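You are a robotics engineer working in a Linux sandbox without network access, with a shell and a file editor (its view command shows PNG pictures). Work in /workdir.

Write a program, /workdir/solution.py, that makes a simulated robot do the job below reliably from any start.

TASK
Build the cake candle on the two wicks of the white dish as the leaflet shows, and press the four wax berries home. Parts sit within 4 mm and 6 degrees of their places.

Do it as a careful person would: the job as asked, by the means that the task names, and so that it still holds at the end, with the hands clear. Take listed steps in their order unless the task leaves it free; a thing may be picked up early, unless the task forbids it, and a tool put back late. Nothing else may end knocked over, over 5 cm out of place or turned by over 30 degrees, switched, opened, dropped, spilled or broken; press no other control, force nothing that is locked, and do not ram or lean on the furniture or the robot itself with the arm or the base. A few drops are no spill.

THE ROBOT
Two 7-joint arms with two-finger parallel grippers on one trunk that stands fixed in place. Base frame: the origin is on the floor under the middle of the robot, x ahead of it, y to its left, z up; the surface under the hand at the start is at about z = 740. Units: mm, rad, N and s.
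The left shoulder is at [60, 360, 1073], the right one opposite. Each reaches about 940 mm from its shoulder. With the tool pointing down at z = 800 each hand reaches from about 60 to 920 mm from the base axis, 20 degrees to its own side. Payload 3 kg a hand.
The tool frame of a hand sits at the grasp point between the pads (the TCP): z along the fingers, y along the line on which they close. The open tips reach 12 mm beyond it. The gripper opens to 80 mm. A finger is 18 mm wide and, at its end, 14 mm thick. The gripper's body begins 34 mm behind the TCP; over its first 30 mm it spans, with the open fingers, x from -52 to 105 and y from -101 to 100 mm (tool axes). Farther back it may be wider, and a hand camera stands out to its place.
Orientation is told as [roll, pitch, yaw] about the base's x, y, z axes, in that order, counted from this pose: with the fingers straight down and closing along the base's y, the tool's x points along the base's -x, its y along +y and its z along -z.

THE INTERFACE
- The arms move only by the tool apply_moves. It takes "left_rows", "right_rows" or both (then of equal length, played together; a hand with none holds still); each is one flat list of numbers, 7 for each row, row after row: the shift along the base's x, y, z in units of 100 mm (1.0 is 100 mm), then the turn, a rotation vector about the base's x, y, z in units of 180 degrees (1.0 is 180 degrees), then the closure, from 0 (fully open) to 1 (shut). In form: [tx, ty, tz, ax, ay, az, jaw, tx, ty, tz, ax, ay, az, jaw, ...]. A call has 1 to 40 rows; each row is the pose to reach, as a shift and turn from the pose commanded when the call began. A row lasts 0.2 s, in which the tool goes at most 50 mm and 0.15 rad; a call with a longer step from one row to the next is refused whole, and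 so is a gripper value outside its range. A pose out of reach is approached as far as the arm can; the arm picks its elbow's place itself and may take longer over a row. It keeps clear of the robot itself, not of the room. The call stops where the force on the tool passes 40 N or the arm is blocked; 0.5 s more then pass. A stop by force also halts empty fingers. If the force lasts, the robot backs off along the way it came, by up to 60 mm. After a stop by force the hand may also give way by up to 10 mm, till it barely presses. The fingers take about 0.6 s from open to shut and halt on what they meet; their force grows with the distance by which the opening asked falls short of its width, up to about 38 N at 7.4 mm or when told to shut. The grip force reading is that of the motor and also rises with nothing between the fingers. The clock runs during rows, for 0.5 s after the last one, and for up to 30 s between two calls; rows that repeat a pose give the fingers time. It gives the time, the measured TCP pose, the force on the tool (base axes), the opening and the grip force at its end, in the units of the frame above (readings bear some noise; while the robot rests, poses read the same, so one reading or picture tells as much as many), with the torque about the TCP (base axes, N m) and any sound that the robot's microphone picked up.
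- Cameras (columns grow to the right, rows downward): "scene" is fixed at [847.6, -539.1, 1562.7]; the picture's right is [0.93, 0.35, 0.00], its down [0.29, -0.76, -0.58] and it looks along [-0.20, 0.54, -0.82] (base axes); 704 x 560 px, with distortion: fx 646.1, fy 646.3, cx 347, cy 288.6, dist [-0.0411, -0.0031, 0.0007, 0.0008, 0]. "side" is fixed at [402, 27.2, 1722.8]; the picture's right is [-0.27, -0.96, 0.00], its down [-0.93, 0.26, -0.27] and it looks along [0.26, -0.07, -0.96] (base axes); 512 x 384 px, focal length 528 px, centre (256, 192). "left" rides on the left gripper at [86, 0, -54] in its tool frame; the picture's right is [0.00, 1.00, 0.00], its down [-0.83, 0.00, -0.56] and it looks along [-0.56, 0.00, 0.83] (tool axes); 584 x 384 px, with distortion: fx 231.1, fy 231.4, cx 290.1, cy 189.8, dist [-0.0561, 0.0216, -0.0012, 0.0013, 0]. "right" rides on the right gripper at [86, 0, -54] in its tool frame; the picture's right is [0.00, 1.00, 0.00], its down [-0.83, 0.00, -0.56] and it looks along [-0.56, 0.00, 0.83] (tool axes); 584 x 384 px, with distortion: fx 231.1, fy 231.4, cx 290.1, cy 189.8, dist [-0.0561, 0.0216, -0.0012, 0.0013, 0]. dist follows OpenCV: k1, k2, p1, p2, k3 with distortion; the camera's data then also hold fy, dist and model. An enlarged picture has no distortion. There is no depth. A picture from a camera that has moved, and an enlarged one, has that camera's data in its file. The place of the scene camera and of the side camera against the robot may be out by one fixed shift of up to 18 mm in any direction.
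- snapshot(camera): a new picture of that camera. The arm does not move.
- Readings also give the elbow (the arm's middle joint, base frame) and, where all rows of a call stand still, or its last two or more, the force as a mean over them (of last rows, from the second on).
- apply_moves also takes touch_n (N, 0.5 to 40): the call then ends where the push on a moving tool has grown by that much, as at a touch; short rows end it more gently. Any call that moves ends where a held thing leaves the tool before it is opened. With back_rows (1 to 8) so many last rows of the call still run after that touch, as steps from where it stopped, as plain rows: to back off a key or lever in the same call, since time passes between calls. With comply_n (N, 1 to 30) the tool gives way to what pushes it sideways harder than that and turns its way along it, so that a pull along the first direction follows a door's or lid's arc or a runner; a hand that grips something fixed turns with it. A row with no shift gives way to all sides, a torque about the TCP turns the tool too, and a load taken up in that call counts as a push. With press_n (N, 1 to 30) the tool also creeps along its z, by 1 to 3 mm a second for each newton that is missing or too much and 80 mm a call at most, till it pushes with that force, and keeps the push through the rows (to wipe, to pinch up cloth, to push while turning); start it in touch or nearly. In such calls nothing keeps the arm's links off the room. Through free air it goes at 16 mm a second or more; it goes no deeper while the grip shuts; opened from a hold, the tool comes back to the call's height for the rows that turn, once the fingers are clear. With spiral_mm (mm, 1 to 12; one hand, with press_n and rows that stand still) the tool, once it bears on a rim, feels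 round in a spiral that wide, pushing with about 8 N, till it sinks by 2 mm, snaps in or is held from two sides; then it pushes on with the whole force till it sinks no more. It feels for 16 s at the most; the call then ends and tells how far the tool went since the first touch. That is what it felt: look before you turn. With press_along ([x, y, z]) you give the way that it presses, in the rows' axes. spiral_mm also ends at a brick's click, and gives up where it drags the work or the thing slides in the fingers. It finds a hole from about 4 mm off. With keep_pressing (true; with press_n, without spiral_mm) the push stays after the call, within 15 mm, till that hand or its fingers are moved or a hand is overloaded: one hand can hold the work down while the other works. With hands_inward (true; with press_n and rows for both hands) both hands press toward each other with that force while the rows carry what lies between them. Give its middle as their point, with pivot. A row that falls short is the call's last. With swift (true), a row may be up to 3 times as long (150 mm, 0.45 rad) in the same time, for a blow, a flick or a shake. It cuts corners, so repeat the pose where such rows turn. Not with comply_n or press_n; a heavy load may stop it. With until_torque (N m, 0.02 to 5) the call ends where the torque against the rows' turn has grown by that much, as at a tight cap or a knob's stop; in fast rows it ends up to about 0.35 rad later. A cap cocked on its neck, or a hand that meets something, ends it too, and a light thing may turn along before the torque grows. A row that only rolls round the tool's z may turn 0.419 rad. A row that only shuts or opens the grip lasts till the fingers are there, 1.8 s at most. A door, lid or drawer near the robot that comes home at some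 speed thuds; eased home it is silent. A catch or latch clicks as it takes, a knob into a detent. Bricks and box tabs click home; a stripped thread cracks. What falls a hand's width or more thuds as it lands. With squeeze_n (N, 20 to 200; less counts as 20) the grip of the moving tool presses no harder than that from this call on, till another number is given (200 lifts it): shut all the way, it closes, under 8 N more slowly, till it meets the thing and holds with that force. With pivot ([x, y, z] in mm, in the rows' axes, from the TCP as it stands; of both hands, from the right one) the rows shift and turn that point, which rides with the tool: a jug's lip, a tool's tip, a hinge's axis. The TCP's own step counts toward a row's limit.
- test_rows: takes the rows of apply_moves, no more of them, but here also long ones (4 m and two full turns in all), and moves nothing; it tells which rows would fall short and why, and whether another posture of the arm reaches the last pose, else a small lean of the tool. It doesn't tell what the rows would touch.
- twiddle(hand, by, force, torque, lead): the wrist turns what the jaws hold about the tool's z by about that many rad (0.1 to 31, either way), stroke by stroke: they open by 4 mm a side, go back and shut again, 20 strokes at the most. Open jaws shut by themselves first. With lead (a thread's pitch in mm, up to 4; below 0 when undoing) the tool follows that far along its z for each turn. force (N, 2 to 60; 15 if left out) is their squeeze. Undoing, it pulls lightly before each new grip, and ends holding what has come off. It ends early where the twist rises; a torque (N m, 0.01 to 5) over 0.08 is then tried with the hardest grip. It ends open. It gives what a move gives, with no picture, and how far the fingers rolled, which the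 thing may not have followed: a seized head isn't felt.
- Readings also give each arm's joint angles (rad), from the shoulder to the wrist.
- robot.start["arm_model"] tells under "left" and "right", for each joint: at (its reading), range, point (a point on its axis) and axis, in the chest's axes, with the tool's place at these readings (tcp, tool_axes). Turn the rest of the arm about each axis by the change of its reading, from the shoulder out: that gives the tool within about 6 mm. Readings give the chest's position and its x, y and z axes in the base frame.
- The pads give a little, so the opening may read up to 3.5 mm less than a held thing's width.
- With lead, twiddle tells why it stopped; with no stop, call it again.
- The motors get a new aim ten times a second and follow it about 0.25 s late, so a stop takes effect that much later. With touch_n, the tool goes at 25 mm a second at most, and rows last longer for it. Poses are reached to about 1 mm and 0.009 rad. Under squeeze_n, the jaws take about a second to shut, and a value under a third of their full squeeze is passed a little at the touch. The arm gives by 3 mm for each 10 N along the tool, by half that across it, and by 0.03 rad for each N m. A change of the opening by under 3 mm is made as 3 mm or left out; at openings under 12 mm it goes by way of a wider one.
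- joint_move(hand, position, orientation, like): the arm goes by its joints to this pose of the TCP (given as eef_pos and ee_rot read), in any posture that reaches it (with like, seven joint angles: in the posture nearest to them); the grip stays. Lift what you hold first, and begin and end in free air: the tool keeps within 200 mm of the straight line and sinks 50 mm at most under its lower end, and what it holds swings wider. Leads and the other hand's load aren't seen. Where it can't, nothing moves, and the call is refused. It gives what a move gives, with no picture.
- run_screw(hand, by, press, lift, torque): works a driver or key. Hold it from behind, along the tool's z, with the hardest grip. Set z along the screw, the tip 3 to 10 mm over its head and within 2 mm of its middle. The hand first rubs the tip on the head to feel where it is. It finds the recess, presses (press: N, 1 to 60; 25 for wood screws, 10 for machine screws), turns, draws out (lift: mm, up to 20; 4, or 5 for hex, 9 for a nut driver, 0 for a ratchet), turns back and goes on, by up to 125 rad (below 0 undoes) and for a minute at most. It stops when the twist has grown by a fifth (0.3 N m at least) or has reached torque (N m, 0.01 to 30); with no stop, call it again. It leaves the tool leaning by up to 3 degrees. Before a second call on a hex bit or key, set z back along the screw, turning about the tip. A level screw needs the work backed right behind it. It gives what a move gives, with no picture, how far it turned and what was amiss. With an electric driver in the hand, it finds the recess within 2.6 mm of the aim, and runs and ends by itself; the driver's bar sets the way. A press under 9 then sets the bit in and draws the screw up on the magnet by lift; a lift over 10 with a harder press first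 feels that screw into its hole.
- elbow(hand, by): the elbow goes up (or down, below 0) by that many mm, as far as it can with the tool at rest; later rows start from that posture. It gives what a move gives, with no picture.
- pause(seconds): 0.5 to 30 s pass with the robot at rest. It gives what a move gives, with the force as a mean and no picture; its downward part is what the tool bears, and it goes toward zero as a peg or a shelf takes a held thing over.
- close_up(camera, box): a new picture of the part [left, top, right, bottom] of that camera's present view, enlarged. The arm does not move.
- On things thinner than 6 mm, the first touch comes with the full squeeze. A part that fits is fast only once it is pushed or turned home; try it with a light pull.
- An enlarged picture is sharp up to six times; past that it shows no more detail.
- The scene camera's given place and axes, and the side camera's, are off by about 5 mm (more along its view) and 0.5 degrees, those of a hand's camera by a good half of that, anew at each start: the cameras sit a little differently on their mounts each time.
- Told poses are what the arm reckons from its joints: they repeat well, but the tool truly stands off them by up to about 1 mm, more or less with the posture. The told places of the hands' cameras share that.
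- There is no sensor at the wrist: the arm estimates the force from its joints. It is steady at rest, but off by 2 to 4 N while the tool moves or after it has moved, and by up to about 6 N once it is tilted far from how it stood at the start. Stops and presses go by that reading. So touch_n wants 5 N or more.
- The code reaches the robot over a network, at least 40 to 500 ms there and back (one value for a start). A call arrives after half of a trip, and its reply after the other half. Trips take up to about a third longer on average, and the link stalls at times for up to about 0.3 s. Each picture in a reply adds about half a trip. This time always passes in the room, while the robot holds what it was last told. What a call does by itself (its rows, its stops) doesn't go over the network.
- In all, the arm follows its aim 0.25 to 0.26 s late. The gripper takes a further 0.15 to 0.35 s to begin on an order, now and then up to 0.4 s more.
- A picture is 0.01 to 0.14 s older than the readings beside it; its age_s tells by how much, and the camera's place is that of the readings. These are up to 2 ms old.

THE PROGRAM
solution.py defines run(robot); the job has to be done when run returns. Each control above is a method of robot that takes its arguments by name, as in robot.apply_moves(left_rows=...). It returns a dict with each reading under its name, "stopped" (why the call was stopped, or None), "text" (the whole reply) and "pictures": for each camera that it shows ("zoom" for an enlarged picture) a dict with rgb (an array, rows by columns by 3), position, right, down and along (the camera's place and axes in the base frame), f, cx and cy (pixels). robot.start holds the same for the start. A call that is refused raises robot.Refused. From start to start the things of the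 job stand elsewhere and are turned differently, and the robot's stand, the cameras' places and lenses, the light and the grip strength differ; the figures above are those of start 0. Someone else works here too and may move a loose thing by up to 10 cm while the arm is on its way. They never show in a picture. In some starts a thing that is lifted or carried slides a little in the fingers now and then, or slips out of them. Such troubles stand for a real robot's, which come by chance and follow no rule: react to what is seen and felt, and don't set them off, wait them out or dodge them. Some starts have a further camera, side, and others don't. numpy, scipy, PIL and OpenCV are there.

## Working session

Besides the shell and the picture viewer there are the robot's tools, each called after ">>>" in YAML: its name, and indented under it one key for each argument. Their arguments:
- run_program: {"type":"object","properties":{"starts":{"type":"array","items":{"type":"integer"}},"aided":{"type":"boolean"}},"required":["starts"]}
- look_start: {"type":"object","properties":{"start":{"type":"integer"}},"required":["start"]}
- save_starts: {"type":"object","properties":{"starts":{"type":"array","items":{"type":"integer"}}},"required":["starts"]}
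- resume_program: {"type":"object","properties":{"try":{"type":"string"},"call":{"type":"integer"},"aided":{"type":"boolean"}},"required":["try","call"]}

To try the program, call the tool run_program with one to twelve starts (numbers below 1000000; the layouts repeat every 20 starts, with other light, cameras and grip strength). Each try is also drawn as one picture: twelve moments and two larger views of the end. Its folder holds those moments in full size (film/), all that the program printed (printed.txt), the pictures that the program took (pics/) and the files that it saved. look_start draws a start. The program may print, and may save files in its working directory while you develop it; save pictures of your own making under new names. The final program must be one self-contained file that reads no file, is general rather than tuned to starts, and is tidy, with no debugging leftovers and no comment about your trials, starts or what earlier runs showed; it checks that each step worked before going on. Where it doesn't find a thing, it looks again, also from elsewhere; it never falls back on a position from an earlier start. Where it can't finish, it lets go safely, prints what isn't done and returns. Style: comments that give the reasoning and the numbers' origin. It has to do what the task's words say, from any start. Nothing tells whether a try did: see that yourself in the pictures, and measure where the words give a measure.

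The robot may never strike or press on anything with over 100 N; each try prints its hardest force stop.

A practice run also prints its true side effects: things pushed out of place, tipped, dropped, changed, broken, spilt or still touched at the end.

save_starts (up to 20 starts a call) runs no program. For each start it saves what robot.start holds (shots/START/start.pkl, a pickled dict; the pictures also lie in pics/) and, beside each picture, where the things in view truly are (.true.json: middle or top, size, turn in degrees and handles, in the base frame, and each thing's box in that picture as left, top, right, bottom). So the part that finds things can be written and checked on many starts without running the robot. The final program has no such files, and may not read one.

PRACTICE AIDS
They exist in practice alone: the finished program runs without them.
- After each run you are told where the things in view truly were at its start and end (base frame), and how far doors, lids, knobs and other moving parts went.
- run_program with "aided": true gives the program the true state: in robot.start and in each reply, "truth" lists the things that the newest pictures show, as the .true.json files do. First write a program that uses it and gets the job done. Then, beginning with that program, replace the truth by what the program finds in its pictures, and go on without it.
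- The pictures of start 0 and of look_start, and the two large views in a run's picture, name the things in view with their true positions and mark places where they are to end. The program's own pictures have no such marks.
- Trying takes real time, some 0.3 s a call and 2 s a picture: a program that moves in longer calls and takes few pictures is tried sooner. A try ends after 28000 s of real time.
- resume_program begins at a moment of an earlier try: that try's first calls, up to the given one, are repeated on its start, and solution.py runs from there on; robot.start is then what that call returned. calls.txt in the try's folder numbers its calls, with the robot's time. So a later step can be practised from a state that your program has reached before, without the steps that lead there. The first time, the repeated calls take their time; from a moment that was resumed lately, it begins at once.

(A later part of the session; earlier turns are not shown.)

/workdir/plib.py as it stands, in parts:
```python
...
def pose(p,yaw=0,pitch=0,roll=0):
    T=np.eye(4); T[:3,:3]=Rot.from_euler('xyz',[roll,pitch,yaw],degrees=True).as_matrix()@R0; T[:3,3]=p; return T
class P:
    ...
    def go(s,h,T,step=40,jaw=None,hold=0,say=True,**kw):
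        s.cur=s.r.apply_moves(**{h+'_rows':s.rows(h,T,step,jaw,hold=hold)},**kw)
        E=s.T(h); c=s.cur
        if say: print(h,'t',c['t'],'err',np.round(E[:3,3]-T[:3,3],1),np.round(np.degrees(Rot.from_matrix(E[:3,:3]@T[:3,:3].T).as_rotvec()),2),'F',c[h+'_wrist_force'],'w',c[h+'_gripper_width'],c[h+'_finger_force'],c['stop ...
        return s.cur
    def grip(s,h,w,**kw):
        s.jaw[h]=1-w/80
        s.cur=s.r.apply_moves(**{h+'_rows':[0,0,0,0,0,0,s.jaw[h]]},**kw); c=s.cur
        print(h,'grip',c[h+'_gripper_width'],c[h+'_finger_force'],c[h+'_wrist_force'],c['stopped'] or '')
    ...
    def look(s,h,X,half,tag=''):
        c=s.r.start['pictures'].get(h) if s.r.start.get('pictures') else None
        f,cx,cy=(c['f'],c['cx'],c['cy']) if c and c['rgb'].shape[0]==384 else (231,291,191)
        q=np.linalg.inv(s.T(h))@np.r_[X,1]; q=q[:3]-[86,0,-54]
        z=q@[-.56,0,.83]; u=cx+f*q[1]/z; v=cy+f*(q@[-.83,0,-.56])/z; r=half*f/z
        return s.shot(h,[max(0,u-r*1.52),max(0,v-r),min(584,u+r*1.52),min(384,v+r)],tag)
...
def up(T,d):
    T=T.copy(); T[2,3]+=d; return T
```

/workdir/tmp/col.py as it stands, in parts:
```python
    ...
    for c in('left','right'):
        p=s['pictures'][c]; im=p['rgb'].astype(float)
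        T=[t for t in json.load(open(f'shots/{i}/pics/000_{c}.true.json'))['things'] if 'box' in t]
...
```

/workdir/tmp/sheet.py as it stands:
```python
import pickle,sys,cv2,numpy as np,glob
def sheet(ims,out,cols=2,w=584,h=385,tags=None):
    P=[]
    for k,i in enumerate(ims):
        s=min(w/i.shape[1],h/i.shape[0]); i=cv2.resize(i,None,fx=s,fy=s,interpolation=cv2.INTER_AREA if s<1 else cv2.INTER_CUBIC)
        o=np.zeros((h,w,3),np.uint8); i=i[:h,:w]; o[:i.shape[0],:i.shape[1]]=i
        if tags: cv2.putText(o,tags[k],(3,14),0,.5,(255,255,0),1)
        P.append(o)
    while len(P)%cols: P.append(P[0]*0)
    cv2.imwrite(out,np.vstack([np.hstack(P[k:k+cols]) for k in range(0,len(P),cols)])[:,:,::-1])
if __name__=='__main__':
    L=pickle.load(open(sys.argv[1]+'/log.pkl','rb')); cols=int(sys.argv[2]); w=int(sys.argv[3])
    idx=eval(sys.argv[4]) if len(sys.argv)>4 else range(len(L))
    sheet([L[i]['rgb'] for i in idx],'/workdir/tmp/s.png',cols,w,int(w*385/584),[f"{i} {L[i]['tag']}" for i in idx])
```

>>> run_program:
  starts: [0]
  aided: true

```text
start 0: the program ran to its end; ended at 105 s after 65 calls; force stops 1, the hardest at 40 N; side effects: cc berry2 broken; picture: runs/009_start0/film.png
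truly, at the start (base frame, mm): wicked cake dish middle [635.0, -15.0, 787.0], turned -90.0 degrees; brown wax sponge middle [675.0, 143.0, 747.0], turned -164.0 degrees; wax cream layer middle [677.0, -152.0, 745.0], turned -174.0 degrees; pink wax sponge middle [466.0, -216.0, 747.0], turned -151.0 degrees; wax cream layer middle [454.0, -44.0, 745.0], turned -114.0 degrees; yellow wax sponge middle [528.0, 162.0, 747.0], turned 119.0 degrees; green wax icing middle [681.0, -266.0, 746.0], turned 72.0 degrees; wax strawberry middle [831.0, 9.0, 750.0], turned 8.0 degrees; wax blackberry middle [775.0, 60.0, 749.0], turned -116.0 degrees; wax blackberry middle [770.0, -212.0, 749.0], turned 177.0 degrees; wax strawberry middle [838.0, -196.0, 750.0], turned -179.0 degrees; red tape gun middle [604.0, 325.0, 769.0], turned 0.0 degrees; berry block middle [740.0, -15.0, 748.0], turned -90.0 degrees; unwicked tin middle [620.0, -408.0, 753.0], turned -90.0 degrees; unwicked tin middle [712.0, -408.0, 753.0], turned -90.0 degrees; unwicked tin middle [620.0, -500.0, 753.0], turned -90.0 degrees
truly, at the end (base frame, mm): wicked cake dish middle [635.0, -15.0, 787.0], turned -90.0 degrees; brown wax sponge middle [675.0, 143.0, 747.0], turned -164.0 degrees; wax cream layer middle [677.0, -152.0, 745.0], turned -174.0 degrees; pink wax sponge middle [467.0, -216.0, 747.0], turned -151.0 degrees; wax cream layer middle [454.0, -44.0, 745.0], turned -114.0 degrees; yellow wax sponge middle [528.0, 162.0, 747.0], turned 119.0 degrees; green wax icing middle [681.0, -266.0, 746.0], turned 72.0 degrees; wax strawberry middle [831.0, 9.0, 750.0], turned 8.0 degrees; wax blackberry middle [775.0, 60.0, 749.0], turned -116.0 degrees; wax blackberry middle [770.0, -218.0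, 748.0], turned -106.0 degrees; wax strawberry middle [837.0, -196.0, 750.0], turned -179.0 degrees; red tape gun middle [604.0, 325.0, 769.0], turned 0.0 degrees; brown carton right bottom flap middle [490.0, 505.0, 744.0], turned to -0.0 degrees (shut 90.0, open 0.0); brown carton back bottom flap middle [486.0, 535.0, 750.0], turned to 0.0 degrees (shut 90.0, open 0.0); brown carton right wall middle [570.0, 505.0, 744.0], turned to 2.0 degrees (shut 90.0, open 0.0); brown carton back wall middle [570.0, 535.0, 750.0], turned to 178.0 degrees (shut 90.0, open 0.0)
truly, parts that move: brown carton right bottom flap turns from 90 (shut) to 0 (open) degrees: -0 at the start, -0 to -0 on the way, -0 at the end; brown carton back bottom flap turns from 90 (shut) to 0 (open) degrees: 0 at the start, 0 to 0 on the way, 0 at the end; brown carton right wall turns from 90 (shut) to 0 (open) degrees: 2 at the start, 2 to 2 on the way, 2 at the end; brown carton back wall turns from 90 (shut) to 0 (open) degrees: 178 at the start, 178 to 178 on the way, 178 at the end
[ 752.24188578 -211.73135377  755.43056046]
right t 6.6 err [-0.  -0.4 -0.5] [-0.28 -0.17 -0.07] F [0.0, -0.9, 0.3] w 14.6 0.1  
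right grip 4.2 37.4 [0.0, -1.0, 0.6] 
   after 3.5 35.5
right t 11.5 err [-0.9 -0.4 -0.7] [ 0.23  0.09 -0.05] F [0.7, -1.6, -0.7] w 3.4 36.3  
   after 3.4 36.0
right t 14.8 err [ 0.6  0.4 -0.6] [ 0.11 -0.02 -0.08] F [0.9, 0.5, -0.6] w 3.4 36.6  
right grip 14.4 0.0 [1.3, 0.4, -0.4] 
right t 17.3 err [-0.  -0.9 -0.4] [ 0.11 -0.02  0.04] F [1.4, -0.1, 0.4] w 14.4 0.1  
right t 25.4 err [0.4 0.7 1.1] [-0.2   0.06  0.  ] F [1.1, -0.3, -0.3] w 32.4 0.0  
right grip 19.0 19.0 [1.5, -0.6, 2.4] 
   after 19.0 18.7
right grip 18.9 22.4 [1.3, -0.7, 0.8] 
   after 18.9 22.1
right grip 18.9 22.1 [1.3, -0.4, 0.6] 
   after 18.9 22.4
right grip 18.9 21.9 [1.6, -0.2, 0.5] 
   after 18.9 22.6
right grip 18.7 29.9 [1.4, -0.5, 0.5] 
   after 18.6 29.0
right grip 18.6 29.2 [1.5, -0.6, 0.3] 
   after 18.6 29.6
right grip 18.6 28.9 [1.3, -0.6, 0.4] 
   after 18.6 29.1
right grip 31.6 0.0 [1.5, -0.5, 0.3] 
right t 56.0 err [-0.1  0.  -0.5] [-0.13  0.16 -0.21] F [1.7, -0.4, 0.9] w 63.6 0.1  
right grip 49.9 19.8 [1.4, 0.3, 0.6] 
   after 49.9 19.5
right grip 49.8 22.5 [1.0, 0.3, 1.4] 
   after 49.8 22.1
right grip 49.7 37.9 [1.6, 0.4, 0.7] 
   after 49.7 38.2
right grip 63.7 0.0 [1.4, 0.3, 0.7] 
right t 74.0 err [-0.2  0.   0.4] [ 0.25  0.14 -0.29] F [1.6, 1.1, 1.4] w 63.7 0.0  
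right grip 49.8 19.4 [0.6, 0.9, 3.8] 
   after 49.8 18.9
right grip 49.8 23.0 [1.5, 1.2, 2.1] 
   after 49.8 22.6
right grip 49.7 38.0 [1.4, 0.8, 1.9] 
   after 49.7 37.0
right grip 63.6 0.0 [0.3, 0.7, 0.6] 
right t 91.2 err [ 0.4 -0.6  0. ] [ 0.22 -0.22  0.18] F [0.2, -0.7, 0.6] w 63.6 0.1  
right grip 49.5 18.1 [1.0, 0.0, -0.1] 
   after 49.5 18.0
right grip 49.4 22.9 [0.9, 0.1, 0.1] 
   after 49.4 22.5
right grip 49.1 37.2 [1.3, -0.1, 0.6] 
   after 49.1 37.0
right grip 64.2 0.0 [-0.1, -1.3, 0.7]
```

```bash
cd /workdir; grep -n -i -v "s apply_moves$\|s pause$\|s close_up$" runs/009_start0/calls.txt; sed -n 10,18p runs/009_start0/calls.txt; ls runs/009_start0/film; cat > solution.py <<'E'
import sys; sys.path.insert(0,'/workdir')
from plib import *
def run(robot):
    p=P(robot)
    p.go('left',pose([500,400,1000]),say=False)
    def pz():
        p.cur=robot.pause(seconds=1.5); print('   after',p.cur['right_gripper_width'],p.cur['right_finger_force'])
    base=np.array([764.3,-212.3,750.1]); az=-2.7; el=4
    T=pose([0,0,0],az,-15); beta=np.radians(11); a=np.array([-np.cos(beta),0,np.sin(beta)])
    B=np.array([-9,0,6.5])+1.7*a
    T[:3,3]=base-T[:3,:3]@B+[0,0,1.5]; print(T[:3,3])
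    p.go('right',up(T,80),jaw=1-14/80,say=False); p.go('right',up(T,15),say=False); p.go('right',T,step=10)
    p.grip('right',0,squeeze_n=20); print(p.cur['text'][-300:]); pz(); p.go('right',up(T,20)); pz(); p.look('right',base+[0,0,20],25,'peg'); p.go('right',T,step=10); p.grip('right',14); p.go('right',up(T,80)); p.look('right',base,25,'after peg')
    for w in(12,9,6,5,4,3,2,1,0,6,2):
        p.grip('right',w,squeeze_n=200)
    for w in(20,0,20,10,4):
        t=p.cur['t']; p.grip('right',w,squeeze_n=20); print(round(p.cur['t']-t,1))
E
```

```text
10 14.8 s apply_moves
11 16.1 s apply_moves
12 17.3 s apply_moves
13 17.4 s close_up
14 22.1 s apply_moves
15 23.3 s apply_moves
16 25.4 s apply_moves
17 27.8 s apply_moves
18 30.0 s pause
00_0s.png
01_11s.png
02_16s.png
03_28s.png
04_39s.png
05_51s.png
06_58s.png
07_69s.png
08_81s.png
09_93s.png
10_98s.png
11_105s.png
```

>>> run_program:
  starts: [0]
  aided: true

```text
start 0: the program ran to its end; ended at 38 s after 29 calls; force stops 0; side effects: none; picture: runs/010_start0/film.png
truly, at the start (base frame, mm): wicked cake dish middle [635.0, -15.0, 787.0], turned -90.0 degrees; brown wax sponge middle [675.0, 143.0, 747.0], turned -164.0 degrees; wax cream layer middle [677.0, -152.0, 745.0], turned -174.0 degrees; pink wax sponge middle [466.0, -216.0, 747.0], turned -151.0 degrees; wax cream layer middle [454.0, -44.0, 745.0], turned -114.0 degrees; yellow wax sponge middle [528.0, 162.0, 747.0], turned 119.0 degrees; green wax icing middle [681.0, -266.0, 746.0], turned 72.0 degrees; wax strawberry middle [831.0, 9.0, 750.0], turned 8.0 degrees; wax blackberry middle [775.0, 60.0, 749.0], turned -116.0 degrees; wax blackberry middle [770.0, -212.0, 749.0], turned 177.0 degrees; wax strawberry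 middle [838.0, -196.0, 750.0], turned -179.0 degrees; red tape gun middle [604.0, 325.0, 769.0], turned 0.0 degrees; berry block middle [740.0, -15.0, 748.0], turned -90.0 degrees; unwicked tin middle [620.0, -408.0, 753.0], turned -90.0 degrees; unwicked tin middle [712.0, -408.0, 753.0], turned -90.0 degrees; unwicked tin middle [620.0, -500.0, 753.0], turned -90.0 degrees
truly, at the end (base frame, mm): wicked cake dish middle [635.0, -15.0, 787.0], turned -90.0 degrees; brown wax sponge middle [675.0, 143.0, 747.0], turned -164.0 degrees; wax cream layer middle [677.0, -152.0, 745.0], turned -174.0 degrees; pink wax sponge middle [466.0, -216.0, 747.0], turned -151.0 degrees; wax cream layer middle [454.0, -44.0, 745.0], turned -114.0 degrees; yellow wax sponge middle [528.0, 162.0, 747.0], turned 119.0 degrees; green wax icing middle [681.0, -266.0, 746.0], turned 72.0 degrees; wax strawberry middle [831.0, 9.0, 750.0], turned 8.0 degrees; wax blackberry middle [775.0, 60.0, 749.0], turned -116.0 degrees; wax blackberry middle [769.0, -223.0, 748.0], turned -100.0 degrees; wax strawberry middle [838.0, -196.0, 750.0], turned -179.0 degrees; wick bar middle [817.0, -388.0, 745.0], turned 0.0 degrees; berry block middle [740.0, -15.0, 748.0], turned -90.0 degrees; unwicked tin middle [712.0, -408.0, 753.0], turned -90.0 degrees; wick bar middle [817.0, -436.0, 745.0], turned 0.0 degrees; unwicked tin middle [620.0, -408.0, 753.0], turned -90.0 degrees
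truly, parts that move: brown carton right bottom flap turns from 90 (shut) to 0 (open) degrees: -0 at the start, -0 to -0 on the way, -0 at the end; brown carton back bottom flap turns from 90 (shut) to 0 (open) degrees: 0 at the start, 0 to 0 on the way, 0 at the end; brown carton right wall turns from 90 (shut) to 0 (open) degrees: 2 at the start, 2 to 2 on the way, 2 at the end; brown carton back wall turns from 90 (shut) to 0 (open) degrees: 178 at the start, 178 to 178 on the way, 178 at the end
[ 752.24188578 -211.73135377  755.43056046]
right t 6.6 err [-0.  -0.4 -0.5] [-0.28 -0.17 -0.07] F [0.0, -0.9, 0.3] w 14.6 0.1  
right grip 4.0 19.2 [-0.1, -1.1, 0.3] 
 4.0
right_finger_force: 19.2
right_joint angles: [0.223, 0.873, -0.017, 1.7, -0.19, 0.319, 0.435]
right_elbow: [347.9, -295.9, 1212.9]
right joints allow a turn about the tool's z of: [2.269, -4.538]
chest position: [-0.3, 0.2, 1073.2]
chest axes: [[1.0, 0.0, 0.0], [0.0, 1.0, 0.0], [0.0, 0.0, 1.0]]
   after 4.0 18.5
right t 11.7 err [-0.8 -0.4 -0.6] [ 0.23  0.09 -0.05] F [0.3, -0.3, -0.2] w 4.0 19.3  
   after 4.0 19.1
right t 15.0 err [ 0.6  0.5 -0.6] [ 0.11 -0.02 -0.08] F [2.2, 0.6, 1.3] w 4.0 19.7  
right grip 14.0 0.0 [1.8, 0.4, -0.1] 
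right t 17.5 err [ 0.1 -0.8 -0.6] [0.12 0.1  0.04] F [1.6, -0.9, -0.1] w 14.0 0.1  
right grip 11.1 0.0 [0.2, -0.9, -0.2] 
right grip 8.1 0.1 [0.2, -0.7, -0.4] 
right grip 6.1 0.0 [0.2, -0.9, -0.3] 
right grip 6.1 0.1 [0.1, -1.0, -0.2] 
right grip 3.9 0.0 [0.1, -1.0, -0.2] 
right grip 3.9 0.0 [0.1, -1.0, -0.1] 
right grip 10.8 0.0 [0.2, -0.8, -0.3] 
right grip 0.0 29.4 [0.3, -0.8, -0.2] 
right grip 0.0 29.4 [0.1, -1.1, -0.2] 
right grip 6.0 0.0 [0.2, -0.9, -0.4] 
right grip 2.0 0.0 [0.3, -1.0, -0.2] 
right grip 20.0 0.0 [0.1, -0.9, -0.5] 
1.2
right grip 0.0 23.5 [0.1, -1.1, -0.3] 
1.6
right grip 20.0 0.1 [0.1, -0.9, -0.3] 
1.2
right grip 10.0 0.0 [0.3, -1.0, -0.3] 
1.3
right grip 4.0 0.2 [0.1, -0.9, -0.4] 
1.0
```

```bash
cd /workdir; python3 - <<'E'
import sys; sys.path.insert(0,'tmp')
from sheet import *
A=pickle.load(open('runs/009_start0/log.pkl','rb'))+pickle.load(open('runs/010_start0/log.pkl','rb'))
sheet([a['rgb'] for a in A],'tmp/s.png',4,330,218,['009 peg','009 after','010 peg','010 after'])
E
cat runs/010_start0/calls.txt | head -7
```

```text
1 2.0 s apply_moves
2 4.6 s apply_moves
3 5.6 s apply_moves
4 6.6 s apply_moves
5 8.7 s apply_moves
6 10.9 s pause
7 11.7 s apply_moves
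```

View /workdir/tmp/s.png

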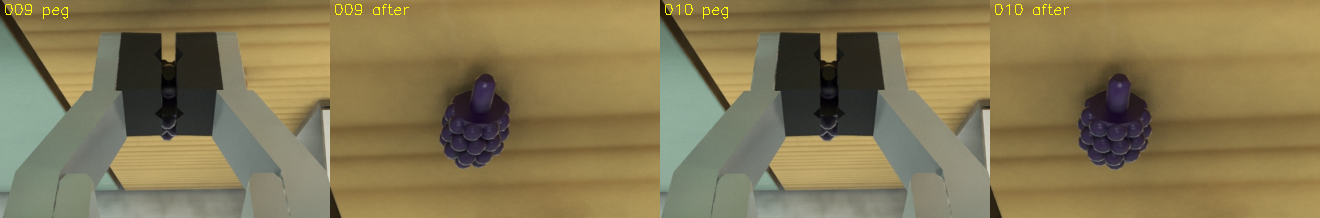

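```bash
mkdir -p /workdir/src; cd /workdir/src; cat > a_base.py <<'E'
"""Builds the cake candle: six wax layers on the dish's two wicks, then four berries.

Plan
  1. Both hand cameras survey the table; the same pictures calibrate their mounts.
  2. Each layer is taken across its width, measured in the hand and lowered over the wicks.
  3. The berries lie on their sides. One hand takes a berry by its peg and offers it to the
     other, which takes the body from the tip, sets the peg in its socket and presses it home.
Every step is checked by sight or feel and is tried again when it did not work.

Units are mm, N and rad (degrees where a name or comment says so). A pose is a 4 x 4 matrix.
"""
from dataclasses import dataclass
from itertools import combinations, product

import cv2
import numpy as np
from scipy import ndimage
from scipy.optimize import least_squares
from scipy.spatial.transform import Rotation

# ---------------------------------------------------------------------------------------------
# The parts. Sizes were measured in enlarged pictures from several sides.
# ---------------------------------------------------------------------------------------------
TABLE = 740.0
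ORDER = ("brown", "cream", "pink", "cream", "yellow", "green")    # the leaflet's steps 2 to 7
THICKNESS = {"brown": 14.0, "cream": 10.0, "pink": 14.0, "yellow": 14.0, "green": 11.0}
LAYER = (120.0, 50.0)
DISH = (162.0, 88.0)
DISH_TOP = 8.0
GOLD_LINE = (150.5, 76.3, 8.8)         # length, width and height of the line round the dish
WICKS = (-30.0, 30.0)                  # along the dish; the layers' holes lie alike
WICK_TOP = 95.0
BLOCK = (172.0, 34.0, 16.0)            # the wooden berry block, only ever an obstacle here
BLOCK_PITCH = 42.0                     # from one of its four holes to the next
# The leaflet's step 8, with each socket's place along the icing.
SOCKETS = ((-13.0, "blackberry"), (13.0, "blackberry"), (-48.0, "strawberry"), (48.0, "strawberry"))
# A berry's radius along its axis, which runs from the peg through the flat base (0) to the tip.
PEG_LENGTH = 8.8
PEG = [(-PEG_LENGTH, 0), (-PEG_LENGTH, 1.8), (-7.8, 2.7), (0, 2.7)]
PROFILE = {
    "blackberry": PEG + [(0, 7.2), (2.5, 8.6), (7.3, 9.2), (12, 8.6), (16.5, 6.4), (19.6, 2.2), (19.8, 0)],
    "strawberry": PEG + [(0, 7.3), (3.3, 10.1), (7, 10.25), (11, 9.8), (15, 7.7), (20.5, 4.9), (22.3, 3.2), (23, 0)],
}
BERRY_MIDDLE = 8.0                     # from the base to the middle of the thick part

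# Colours as (log R/G, log B/G, log G), less those of the table's wood in the same picture:
# that takes out the colour cast and the exposure. Each is a middle and a half range.
COLOUR = {
    "brown": ((0.20, 0.22, -0.85), (0.11, 0.16, 0.55)),
    "pink": ((0.27, 0.60, -0.15), (0.14, 0.16, 0.60)),
    "yellow": ((-0.02, -0.36, 0.10), (0.12, 0.21, 0.55)),
    "green": ((-0.43, 0.20, 0.15), (0.12, 0.11, 0.60)),
    "white": ((-0.18, 0.45, 0.35), (0.10, 0.15, 0.50)),
    "wood": ((0.01, 0.05, -0.20), (0.10, 0.24, 0.75)),
    "mat": ((-0.35, 0.38, -0.15), (0.09, 0.11, 0.50)),     # the green table next to the wooden one
}
WOOD_HUE = np.array([0.17, -0.51])     # the wood's own log R/G and log B/G in white light

HANDS = ("left", "right")
UP = np.array([0.0, 0.0, 1.0])
inv = np.linalg.inv
norm = np.linalg.norm


class Trouble(Exception):
    """A step did not work out; it may be tried again."""


# ---------------------------------------------------------------------------------------------
# Geometry
# ---------------------------------------------------------------------------------------------
def unit(v):
    v = np.asarray(v, float)
    return v / np.maximum(norm(v, axis=-1, keepdims=True), 1e-9)


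def across(v, axis):
    """The direction of v's part at right angles to the unit vector axis."""
    return unit(v - axis * np.dot(v, axis))


def wrap(angle, period=2 * np.pi):
    return (angle + period / 2) % period - period / 2


def frame(position=(0, 0, 0), turn=(0, 0, 0)):
    pose = np.eye(4)
    pose[:3, :3] = cv2.Rodrigues(np.array(turn, float))[0]
    pose[:3, 3] = position
    return pose


def flat(x, y, z, yaw):
    return frame((x, y, z), (0, 0, yaw))


def axes(position, x, z):
    """The pose with this z axis whose x axis comes closest to x."""
    z = unit(z)
    x = across(np.asarray(x, float), z)
    pose = frame(position)
    pose[:3, :3] = np.c_[x, np.cross(z, x), z]
    return pose


def put(pose, points):
    return np.asarray(points, float) @ pose[:3, :3].T + pose[:3, 3]


def raised(pose, by):
    return frame((0, 0, by)) @ pose


def yaw_of(pose):
    return np.arctan2(pose[1, 0], pose[0, 0])


def turn_of(pose):
    return Rotation.from_matrix(pose[:3, :3]).as_rotvec()


def gap(a, b):
    """Distance and angle between two poses."""
    return norm(a[:3, 3] - b[:3, 3]), norm(turn_of(inv(a) @ b))


DOWN = np.diag([-1.0, 1.0, -1.0, 1.0])


def aim(position, yaw=0.0, pitch=0.0, roll=0.0):
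    """A tool pose, in degrees from straight down. A positive pitch raises the camera's side."""
    yaw, pitch, roll = np.radians([yaw, pitch, roll])
    return flat(*position, yaw) @ frame(turn=(0, pitch, 0)) @ frame(turn=(roll, 0, 0)) @ DOWN


def swing_and_twist(pose):
    """Splits a tool's orientation into a lean from straight down and a yaw before it."""
    axis = np.cross(-UP, pose[:3, 2])
    swing = unit(axis) * np.arctan2(norm(axis), -pose[2, 2])
    return swing, yaw_of(frame(turn=-swing) @ pose @ DOWN)


E
cat > b_view.py <<'E'
# ---------------------------------------------------------------------------------------------
# Pictures
# ---------------------------------------------------------------------------------------------
def camera_pose(picture):
    return axes(picture["position"], picture["right"], picture["along"])


class View:
    """One picture of a hand's camera, with the pose and the opening that the hand had."""

    def __init__(self, hand, picture):
        self.hand = hand
        self.opening = hand.opening
        self.tool = camera_pose(picture) @ inv(hand.told_mount)
        self.focal = np.array([picture["f"], picture.get("fy", picture["f"])])
        self.centre = np.array([picture["cx"], picture["cy"]])
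        self.dist = np.array(picture.get("dist", np.zeros(5)), float)
        self.rgb = picture["rgb"]
        self.image = cv2.GaussianBlur(self.rgb.astype(np.float32), (0, 0), 0.8)
        self.size = np.array(self.rgb.shape[1::-1])

    @property
    def pose(self):
        return self.tool @ self.hand.mount

    @property
    def eye(self):
        return self.pose[:3, 3]

    def pixels(self, points, pose=None):
        """Where points of the base frame show; those behind the camera land far outside."""
        local = put(inv(self.pose if pose is None else pose), points)
        xy = np.clip(local[..., :2] / np.maximum(local[..., 2:], 1e-3), -3, 3)
        if self.dist.any():
            k1, k2, p1, p2, _ = self.dist
            x, y = xy[..., 0], xy[..., 1]
            r2 = np.minimum(x * x + y * y, 3.0)      # the polynomial only holds within the picture
            gain = 1 + k1 * r2 + k2 * r2 * r2
            xy = np.stack([x * gain + 2 * p1 * x * y + p2 * (r2 + 2 * x * x),
                           y * gain + p1 * (r2 + 2 * y * y) + 2 * p2 * x * y], -1)
        return xy * self.focal + self.centre

    def rays(self, pixels):
        xy = (np.asarray(pixels, float).reshape(-1, 1, 2) - self.centre) / self.focal
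        xy = cv2.undistortPoints(xy, np.eye(3), self.dist)[:, 0]
        return unit(np.c_[xy, np.ones(len(xy))]) @ self.pose[:3, :3].T

    def on_plane(self, pixels, z):
        rays = self.rays(pixels)
        return self.eye + rays * (z - self.eye[2]) / np.minimum(rays[:, 2:], -1e-3)

    def scale(self, points):
        """Pixels per mm at these points."""
        return self.focal[0] / np.maximum(put(inv(self.pose), points)[..., 2], 1.0)

    def sample(self, pixels, image=None):
        image = self.image if image is None else image
        grid = np.asarray(pixels, np.float32).reshape(len(pixels), -1, 2)
        values = cv2.remap(image, grid, None, cv2.INTER_LINEAR)
        return values.reshape(np.shape(pixels)[:-1] + image.shape[2:])

    def covered(self, solids):
        """The mask of the picture that these convex solids (each a set of points) hide."""
        mask = np.zeros(self.size[::-1], np.uint8)
        for points in solids:
            hull = cv2.convexHull(np.round(self.pixels(points)).astype(np.int32))
            cv2.fillConvexPoly(mask, hull, 1)
        return mask

    def clear(self, solids=(), margin=2.0):
        """The mask of what is hidden neither by the hand itself nor by these solids."""
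        own = [put(self.tool, part) for part in hand_solids(self.opening, margin)[:SEEN_SOLIDS]]
        mask = 1 - self.covered(own + list(solids))
        mask[[0, 1, -2, -1]] = mask[:, [0, 1, -2, -1]] = 0
        return mask

    def logs(self):
        """Log R/G, log B/G and log G of each pixel. The 3 calms the grain in the dark."""
        red, green, blue = np.moveaxis(np.log(self.image + 3), 2, 0)
        return np.dstack([red - green, blue - green, green])

    def wood(self):
        """The wood's colour: the median of the yellow-brown pixels, far the most of the table."""
        logs = self.logs()[::3, ::3].reshape(-1, 3)
        hue = WOOD_HUE if self.hand.wood is None else self.hand.wood[:2]
        woody = np.all(np.abs(logs[:, :2] - hue) < (0.12, 0.22), 1)
        if woody.mean() < 0.05 and self.hand.wood is not None:
            return self.hand.wood
        return np.median(logs[woody] if woody.any() else logs, 0)

    def colours(self):
        """Each pixel's colour in the terms of COLOUR."""
        return self.logs() - np.r_[self.hand.wood[:2], self.wood()[2]].astype(np.float32)


def coloured(colours, name):
    middle, spread = COLOUR[name]
    return np.all(np.abs(colours - middle) < spread, -1)


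def berry_coloured(colours, kind):
    """Berries are dark in green and lean to magenta, which nothing else near them does."""
    red, blue = colours[..., 0] + WOOD_HUE[0], colours[..., 1] + WOOD_HUE[1]
    if kind == "strawberry":
        return (red > 0.65) & (blue > -0.35)
    return (red + blue > 0.33) & (blue > 0.08) & (red < 0.65) & (blue > red - 0.25)


E
cat > c_hand.py <<'E'
# ---------------------------------------------------------------------------------------------
# The hands
# ---------------------------------------------------------------------------------------------
FINGER_TIP = 12.0                      # beyond the TCP
FINGER_HALF = 9.0                      # half a finger's width
SEEN_SOLIDS = 5                        # the first of hand_solids, which its own camera sees


def box(x, y, z, margin=0.0):
    return np.array(list(product(*[(min(r) - margin, max(r) + margin) for r in (x, y, z)])))


def hand_solids(opening, margin=0.0):
    """The hand as convex solids in the tool frame, as the other hand's camera measured it."""
    solids = []
    for side in (1, -1):
        inner = opening / 2
        solids.append(box((-9, 9), (side * inner, side * (inner + 14.5)), (-6, FINGER_TIP), margin))
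        solids.append(np.r_[box((-9, 9), (side * (inner + 7), side * (inner + 15)), (-6, -6), margin),
                            box((-11, 11), (side * (inner + 10), side * (inner + 26)), (-25, -34), margin)])
    solids.append(box((-18, 18), (-101, 101), (-34, -100), margin))                   # palm
    solids.append(box((-52, -29), (-17, 17), (-44, -81), margin))                     # box behind it
    camera = [(90, -47), (105, -67), (87, -81), (72, -61), (25, -86), (25, -100)]     # with its stalk
    solids.append(np.vstack([box((x, x), (-14, 14), (z, z), margin) for x, z in camera]))
    solids.append(np.r_[box((-45, 45), (-45, 45), (-106, -240), margin),              # wrist and knob
                        box((-80, -40), (40, 80), (-106, -140), margin)])
    return solids


class Hand:
    """One arm with its gripper and camera."""

    SHOULDER = np.array([60.0, 360.0, 1073.0])
    WRIST_RANGE = (-3.648, 2.077)      # of the last joint

    def __init__(self, body, name):
        self.body, self.name = body, name
        self.side = 1 if name == "left" else -1
        self.shoulder = self.SHOULDER * (1, self.side, 1)
        self.closure = 0.0
        picture = body.robot.start["pictures"][name]
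        self.told_mount = inv(self.pose) @ camera_pose(picture)
        self.mount = self.told_mount
        self.wood = None
        self.first_view = View(self, picture)

    def reading(self, key):
        return np.array(self.body.state[f"{self.name}_{key}"], float)

    @property
    def pose(self):
        roll, pitch, yaw = np.degrees(self.reading("ee_rot"))
        return aim(self.reading("eef_pos"), yaw, pitch, roll)

    @property
    def opening(self):
        return float(self.reading("gripper_width"))

    def posture(self, pose):
        """Spare reach, wrist bend and last joint angle at a pose, with the elbow up.

        From the arm's model: the wrist lies 207 behind the TCP and 88 aside; shoulder to elbow
        is 327 and elbow to wrist 393, and the forearm's axis is 0.21 rad steeper than that line.
        """
        z = pose[:3, 2]
        behind = pose[:3, 3] - 207 * z
        aside = across((self.shoulder - behind) * (1, 1, 0), z)
        for _ in range(4):
            line = behind + 88 * aside - self.shoulder
            length = norm(line)
            slope = np.arccos(np.clip((393 ** 2 + length ** 2 - 327 ** 2) / (2 * 393 * length), -1, 1)) + 0.21
            forearm = unit(line) * np.cos(slope) - across(UP, unit(line)) * np.sin(slope)
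            aside = unit(aside - 2 * across(forearm, z))
        middle = np.mean(self.WRIST_RANGE)
        last = self.side * np.arctan2(aside @ pose[:3, 1], aside @ pose[:3, 0])
        return 719 - length, np.arccos(forearm @ z), middle + wrap(last - middle)

    def strain(self, pose):
        """0 for an easy pose, about 1 at the arm's limits, infinite beyond them."""
        spare, bend, last = self.posture(pose)
        room = min(last - self.WRIST_RANGE[0], self.WRIST_RANGE[1] - last)
        if spare < 4 or room < 0.06 or bend < 0.1:
            return np.inf
        return max(0, 1 - spare / 40) + max(0, 1 - room / 0.5) + max(0, 1 - bend / 0.45)

    def twist(self, pose, last):
        """The tool's yaw, counted on through full turns as the last joint's angle has it."""
        outward = pose[:2, 3] - self.shoulder[:2]
        expected = np.arctan2(outward[1], outward[0]) + self.side * last
        return expected + wrap(swing_and_twist(pose)[1] - expected)

    def path(self, targets, step=40.0, turn=0.13):
        """Poses along straight lines through the targets, turning the way the wrist can."""
        poses, start = [], self.pose
        twist = self.twist(start, self.reading("joint angles")[6])
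        for end in targets:
            swings = swing_and_twist(start)[0], swing_and_twist(end)[0]
            if gap(start, end)[1] < 0.3:
                new_twist = twist + wrap(swing_and_twist(end)[1] - twist)
            else:
                new_twist = self.twist(end, self.posture(end)[2])
            angle = abs(new_twist - twist) + norm(swings[1] - swings[0])
            count = int(max(gap(start, end)[0] / step, angle / turn)) + 1
            for part in np.arange(1, count + 1) / count:
                position = start[:3, 3] + part * (end[:3, 3] - start[:3, 3])
                swing = swings[0] + part * (swings[1] - swings[0])
                poses.append(frame(position, swing) @ flat(0, 0, 0, twist + part * (new_twist - twist)) @ DOWN)
            start, twist = end, new_twist
        return poses

    def rows(self, poses):
        here = self.pose
        rows = [[*(pose[:3, 3] - here[:3, 3]) / 100, *turn_of(pose @ inv(here)) / np.pi, self.closure] for pose in poses]
        return {f"{self.name}_rows": [float(value) for row in rows for value in row]}

    def play(self, poses, **options):
        """Runs through the poses, 40 to a call; returns why it stopped, or None."""
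        for first in range(0, len(poses), 40):
            stopped = self.body.call("apply_moves", **self.rows(poses[first:first + 40]), **options)
            if stopped:
                return stopped
        return None

    def can(self, *targets):
        """Whether the robot itself expects to get through these poses from where the hand is."""
        try:
            return "in reach" in self.body.robot.test_rows(**self.rows(self.path(targets, 150, 0.7)))["text"]
        except self.body.robot.Refused:
            return False

    def move(self, *targets, step=40.0, opening=None):
        """A move through free air, which has to arrive."""
        if opening is not None:
            self.closure = 1 - opening / 80
        stopped = self.play(self.path(targets, step))
        distance, angle = gap(self.pose, targets[-1])
        if stopped or distance > 4 or angle > 0.04:
            raise Trouble(f"the {self.name} hand fell short by {distance:.0f} mm and {angle:.2f} rad ({stopped})")

    def settle(self, target, within=0.5):
        """Takes out what the joints' friction leaves of a move, up to about 1 mm."""
        for _ in range(3):
            distance, angle = gap(self.pose, target)
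            if distance < within and angle < 0.01:
                return
            self.move(target, step=15)

    def feel(self, target, force=7.0, step=5.0):
        """Goes toward the target until it touches something; returns how far it stayed short."""
        direction = unit(target[:3, 3] - self.pose[:3, 3])
        self.play(self.path([target], step), touch_n=force)
        return float((target[:3, 3] - self.pose[:3, 3]) @ direction)

    def open(self, opening):
        self.closure = 1 - opening / 80
        self.play([self.pose])

    def shut(self, force):
        self.closure = 1.0
        self.play([self.pose], squeeze_n=force)
        return self.opening

    def snapshot(self):
        return View(self, self.body.robot.snapshot(camera=self.name)["pictures"][self.name])

    def close_up(self, points):
        """An enlarged picture of the part of the view that holds these points."""
        whole = self.first_view
        pixels = whole.pixels(points, self.pose @ self.mount)
        middle, half = (pixels.max(0) + pixels.min(0)) / 2, np.maximum(np.ptp(pixels, axis=0) / 2 + 4, 32)
        low, high = np.maximum(middle - half, 0), np.minimum(middle + half, whole.size)
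        if np.any(high - low < 16):
            raise Trouble(f"the {self.name} camera does not face what it should look at")
        reply = self.body.robot.close_up(camera=self.name, box=[int(v) for v in (*low, *high)])
        return View(self, reply["pictures"]["zoom"])

    def facing(self, point, distance, yaw, pitch):
        """The tool pose whose camera has the point in the middle of its picture."""
        pose = aim((0, 0, 0), yaw, pitch)
        return frame(point - put(pose @ self.mount, (0, 0, distance))) @ pose


class Body:
    """The robot with its latest readings."""

    def __init__(self, robot):
        self.robot, self.state = robot, robot.start
        self.hands = [Hand(self, name) for name in HANDS]

    def call(self, control, **arguments):
        try:
            self.state = getattr(self.robot, control)(**arguments)
        except self.robot.Refused as refusal:
            raise Trouble(f"{control} was refused: {refusal}") from refusal
        return self.state["stopped"]

    def other(self, hand):
        return self.hands[1 - self.hands.index(hand)]


E
cd /workdir; cat > build.sh <<'E'
#!/bin/bash
cd /workdir; cat src/[a-z]_*.py > lib.py
E
chmod +x build.sh; ./build.sh
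cat > dbg.py <<'E'
"development only: records every view and call"
import pickle, numpy as np, time
import lib
LOG=[]; CALLS=[]
def attach(robot):
    oi=lib.View.__init__
    def init(s,hand,picture):
        oi(s,hand,picture); s.n=len(LOG)
        st=hand.body.state
        LOG.append(dict(picture,tag=TAG[0],hand=hand.name,opening=s.opening,told=hand.told_mount,mount=hand.mount,wood=hand.wood,t=st['t'],state={k:v for k,v in st.items() if k.startswith(('left_','right_'))}))
    lib.View.__init__=init
TAG=['']
def save(): pickle.dump(LOG,open('log.pkl','wb'))
class FH:
    def __init__(s,e): s.name=e['hand']; s.told_mount=e['told']; s.mount=e['mount']; s.wood=e['wood']; s.opening=e['opening']; s.side=1 if s.name=='left' else -1
def load(run,shared=False):
    L=pickle.load(open(f'/workdir/runs/{run}/log.pkl','rb')); H={}; V=[]
    for e in L:
        h=H.setdefault(e['hand'],FH(e)) if shared else FH(e)
        h.opening=e['opening']; v=lib.View(h,e); v.e=e; v.tag=e['tag']; V.append(v)
    return V
E
cat > solution.py <<'E'
import sys; sys.path.insert(0,'/workdir')
from lib import *
import dbg
def run(robot):
    dbg.attach(robot); b=Body(robot)
    try:
      for h in b.hands: h.move(aim((480,420*h.side,1050)))
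      for h in b.hands:
        s=h.side
        for p,yaw,pitch in [((600,170,1000),0,12),((660,40,990),35,0),((660,60,980),-75,25),((590,250,990),-165,34),((560,330,980),-70,5)]:
            T=aim((p[0],p[1]*s,p[2]),yaw*s,pitch)
            print(h.name,np.round(h.posture(T),2),h.can(T),end=' ')
            h.move(T); print(h.reading('joint angles')[5:]); dbg.TAG[0]='survey'; h.snapshot()
            if yaw in(0,-75):
                dbg.TAG[0]='fingers'; h.close_up(put(h.pose,box((9,9),(-60,60),(-10,16))))
        D=[t for t in robot.start['truth'] if 'dish' in t['name']][0]['centre']; D=np.array([D[0],D[1],750.])
        for yaw,pitch in[(-20,0),(-80,15),(30,10),(-150,25),(-45,-15)]:
            T=h.facing(D,260,yaw*s,pitch)
            if h.strain(T)<1.5 and T[2,3]>880 and T[0,3]<720:
                h.move(T); dbg.TAG[0]='dish'; h.close_up(D+box((-90,90),(-90,90),(0,0)))
        h.move(aim((480,420*s,1050)))
    finally: dbg.save()
E
```

```text
(no output)
```

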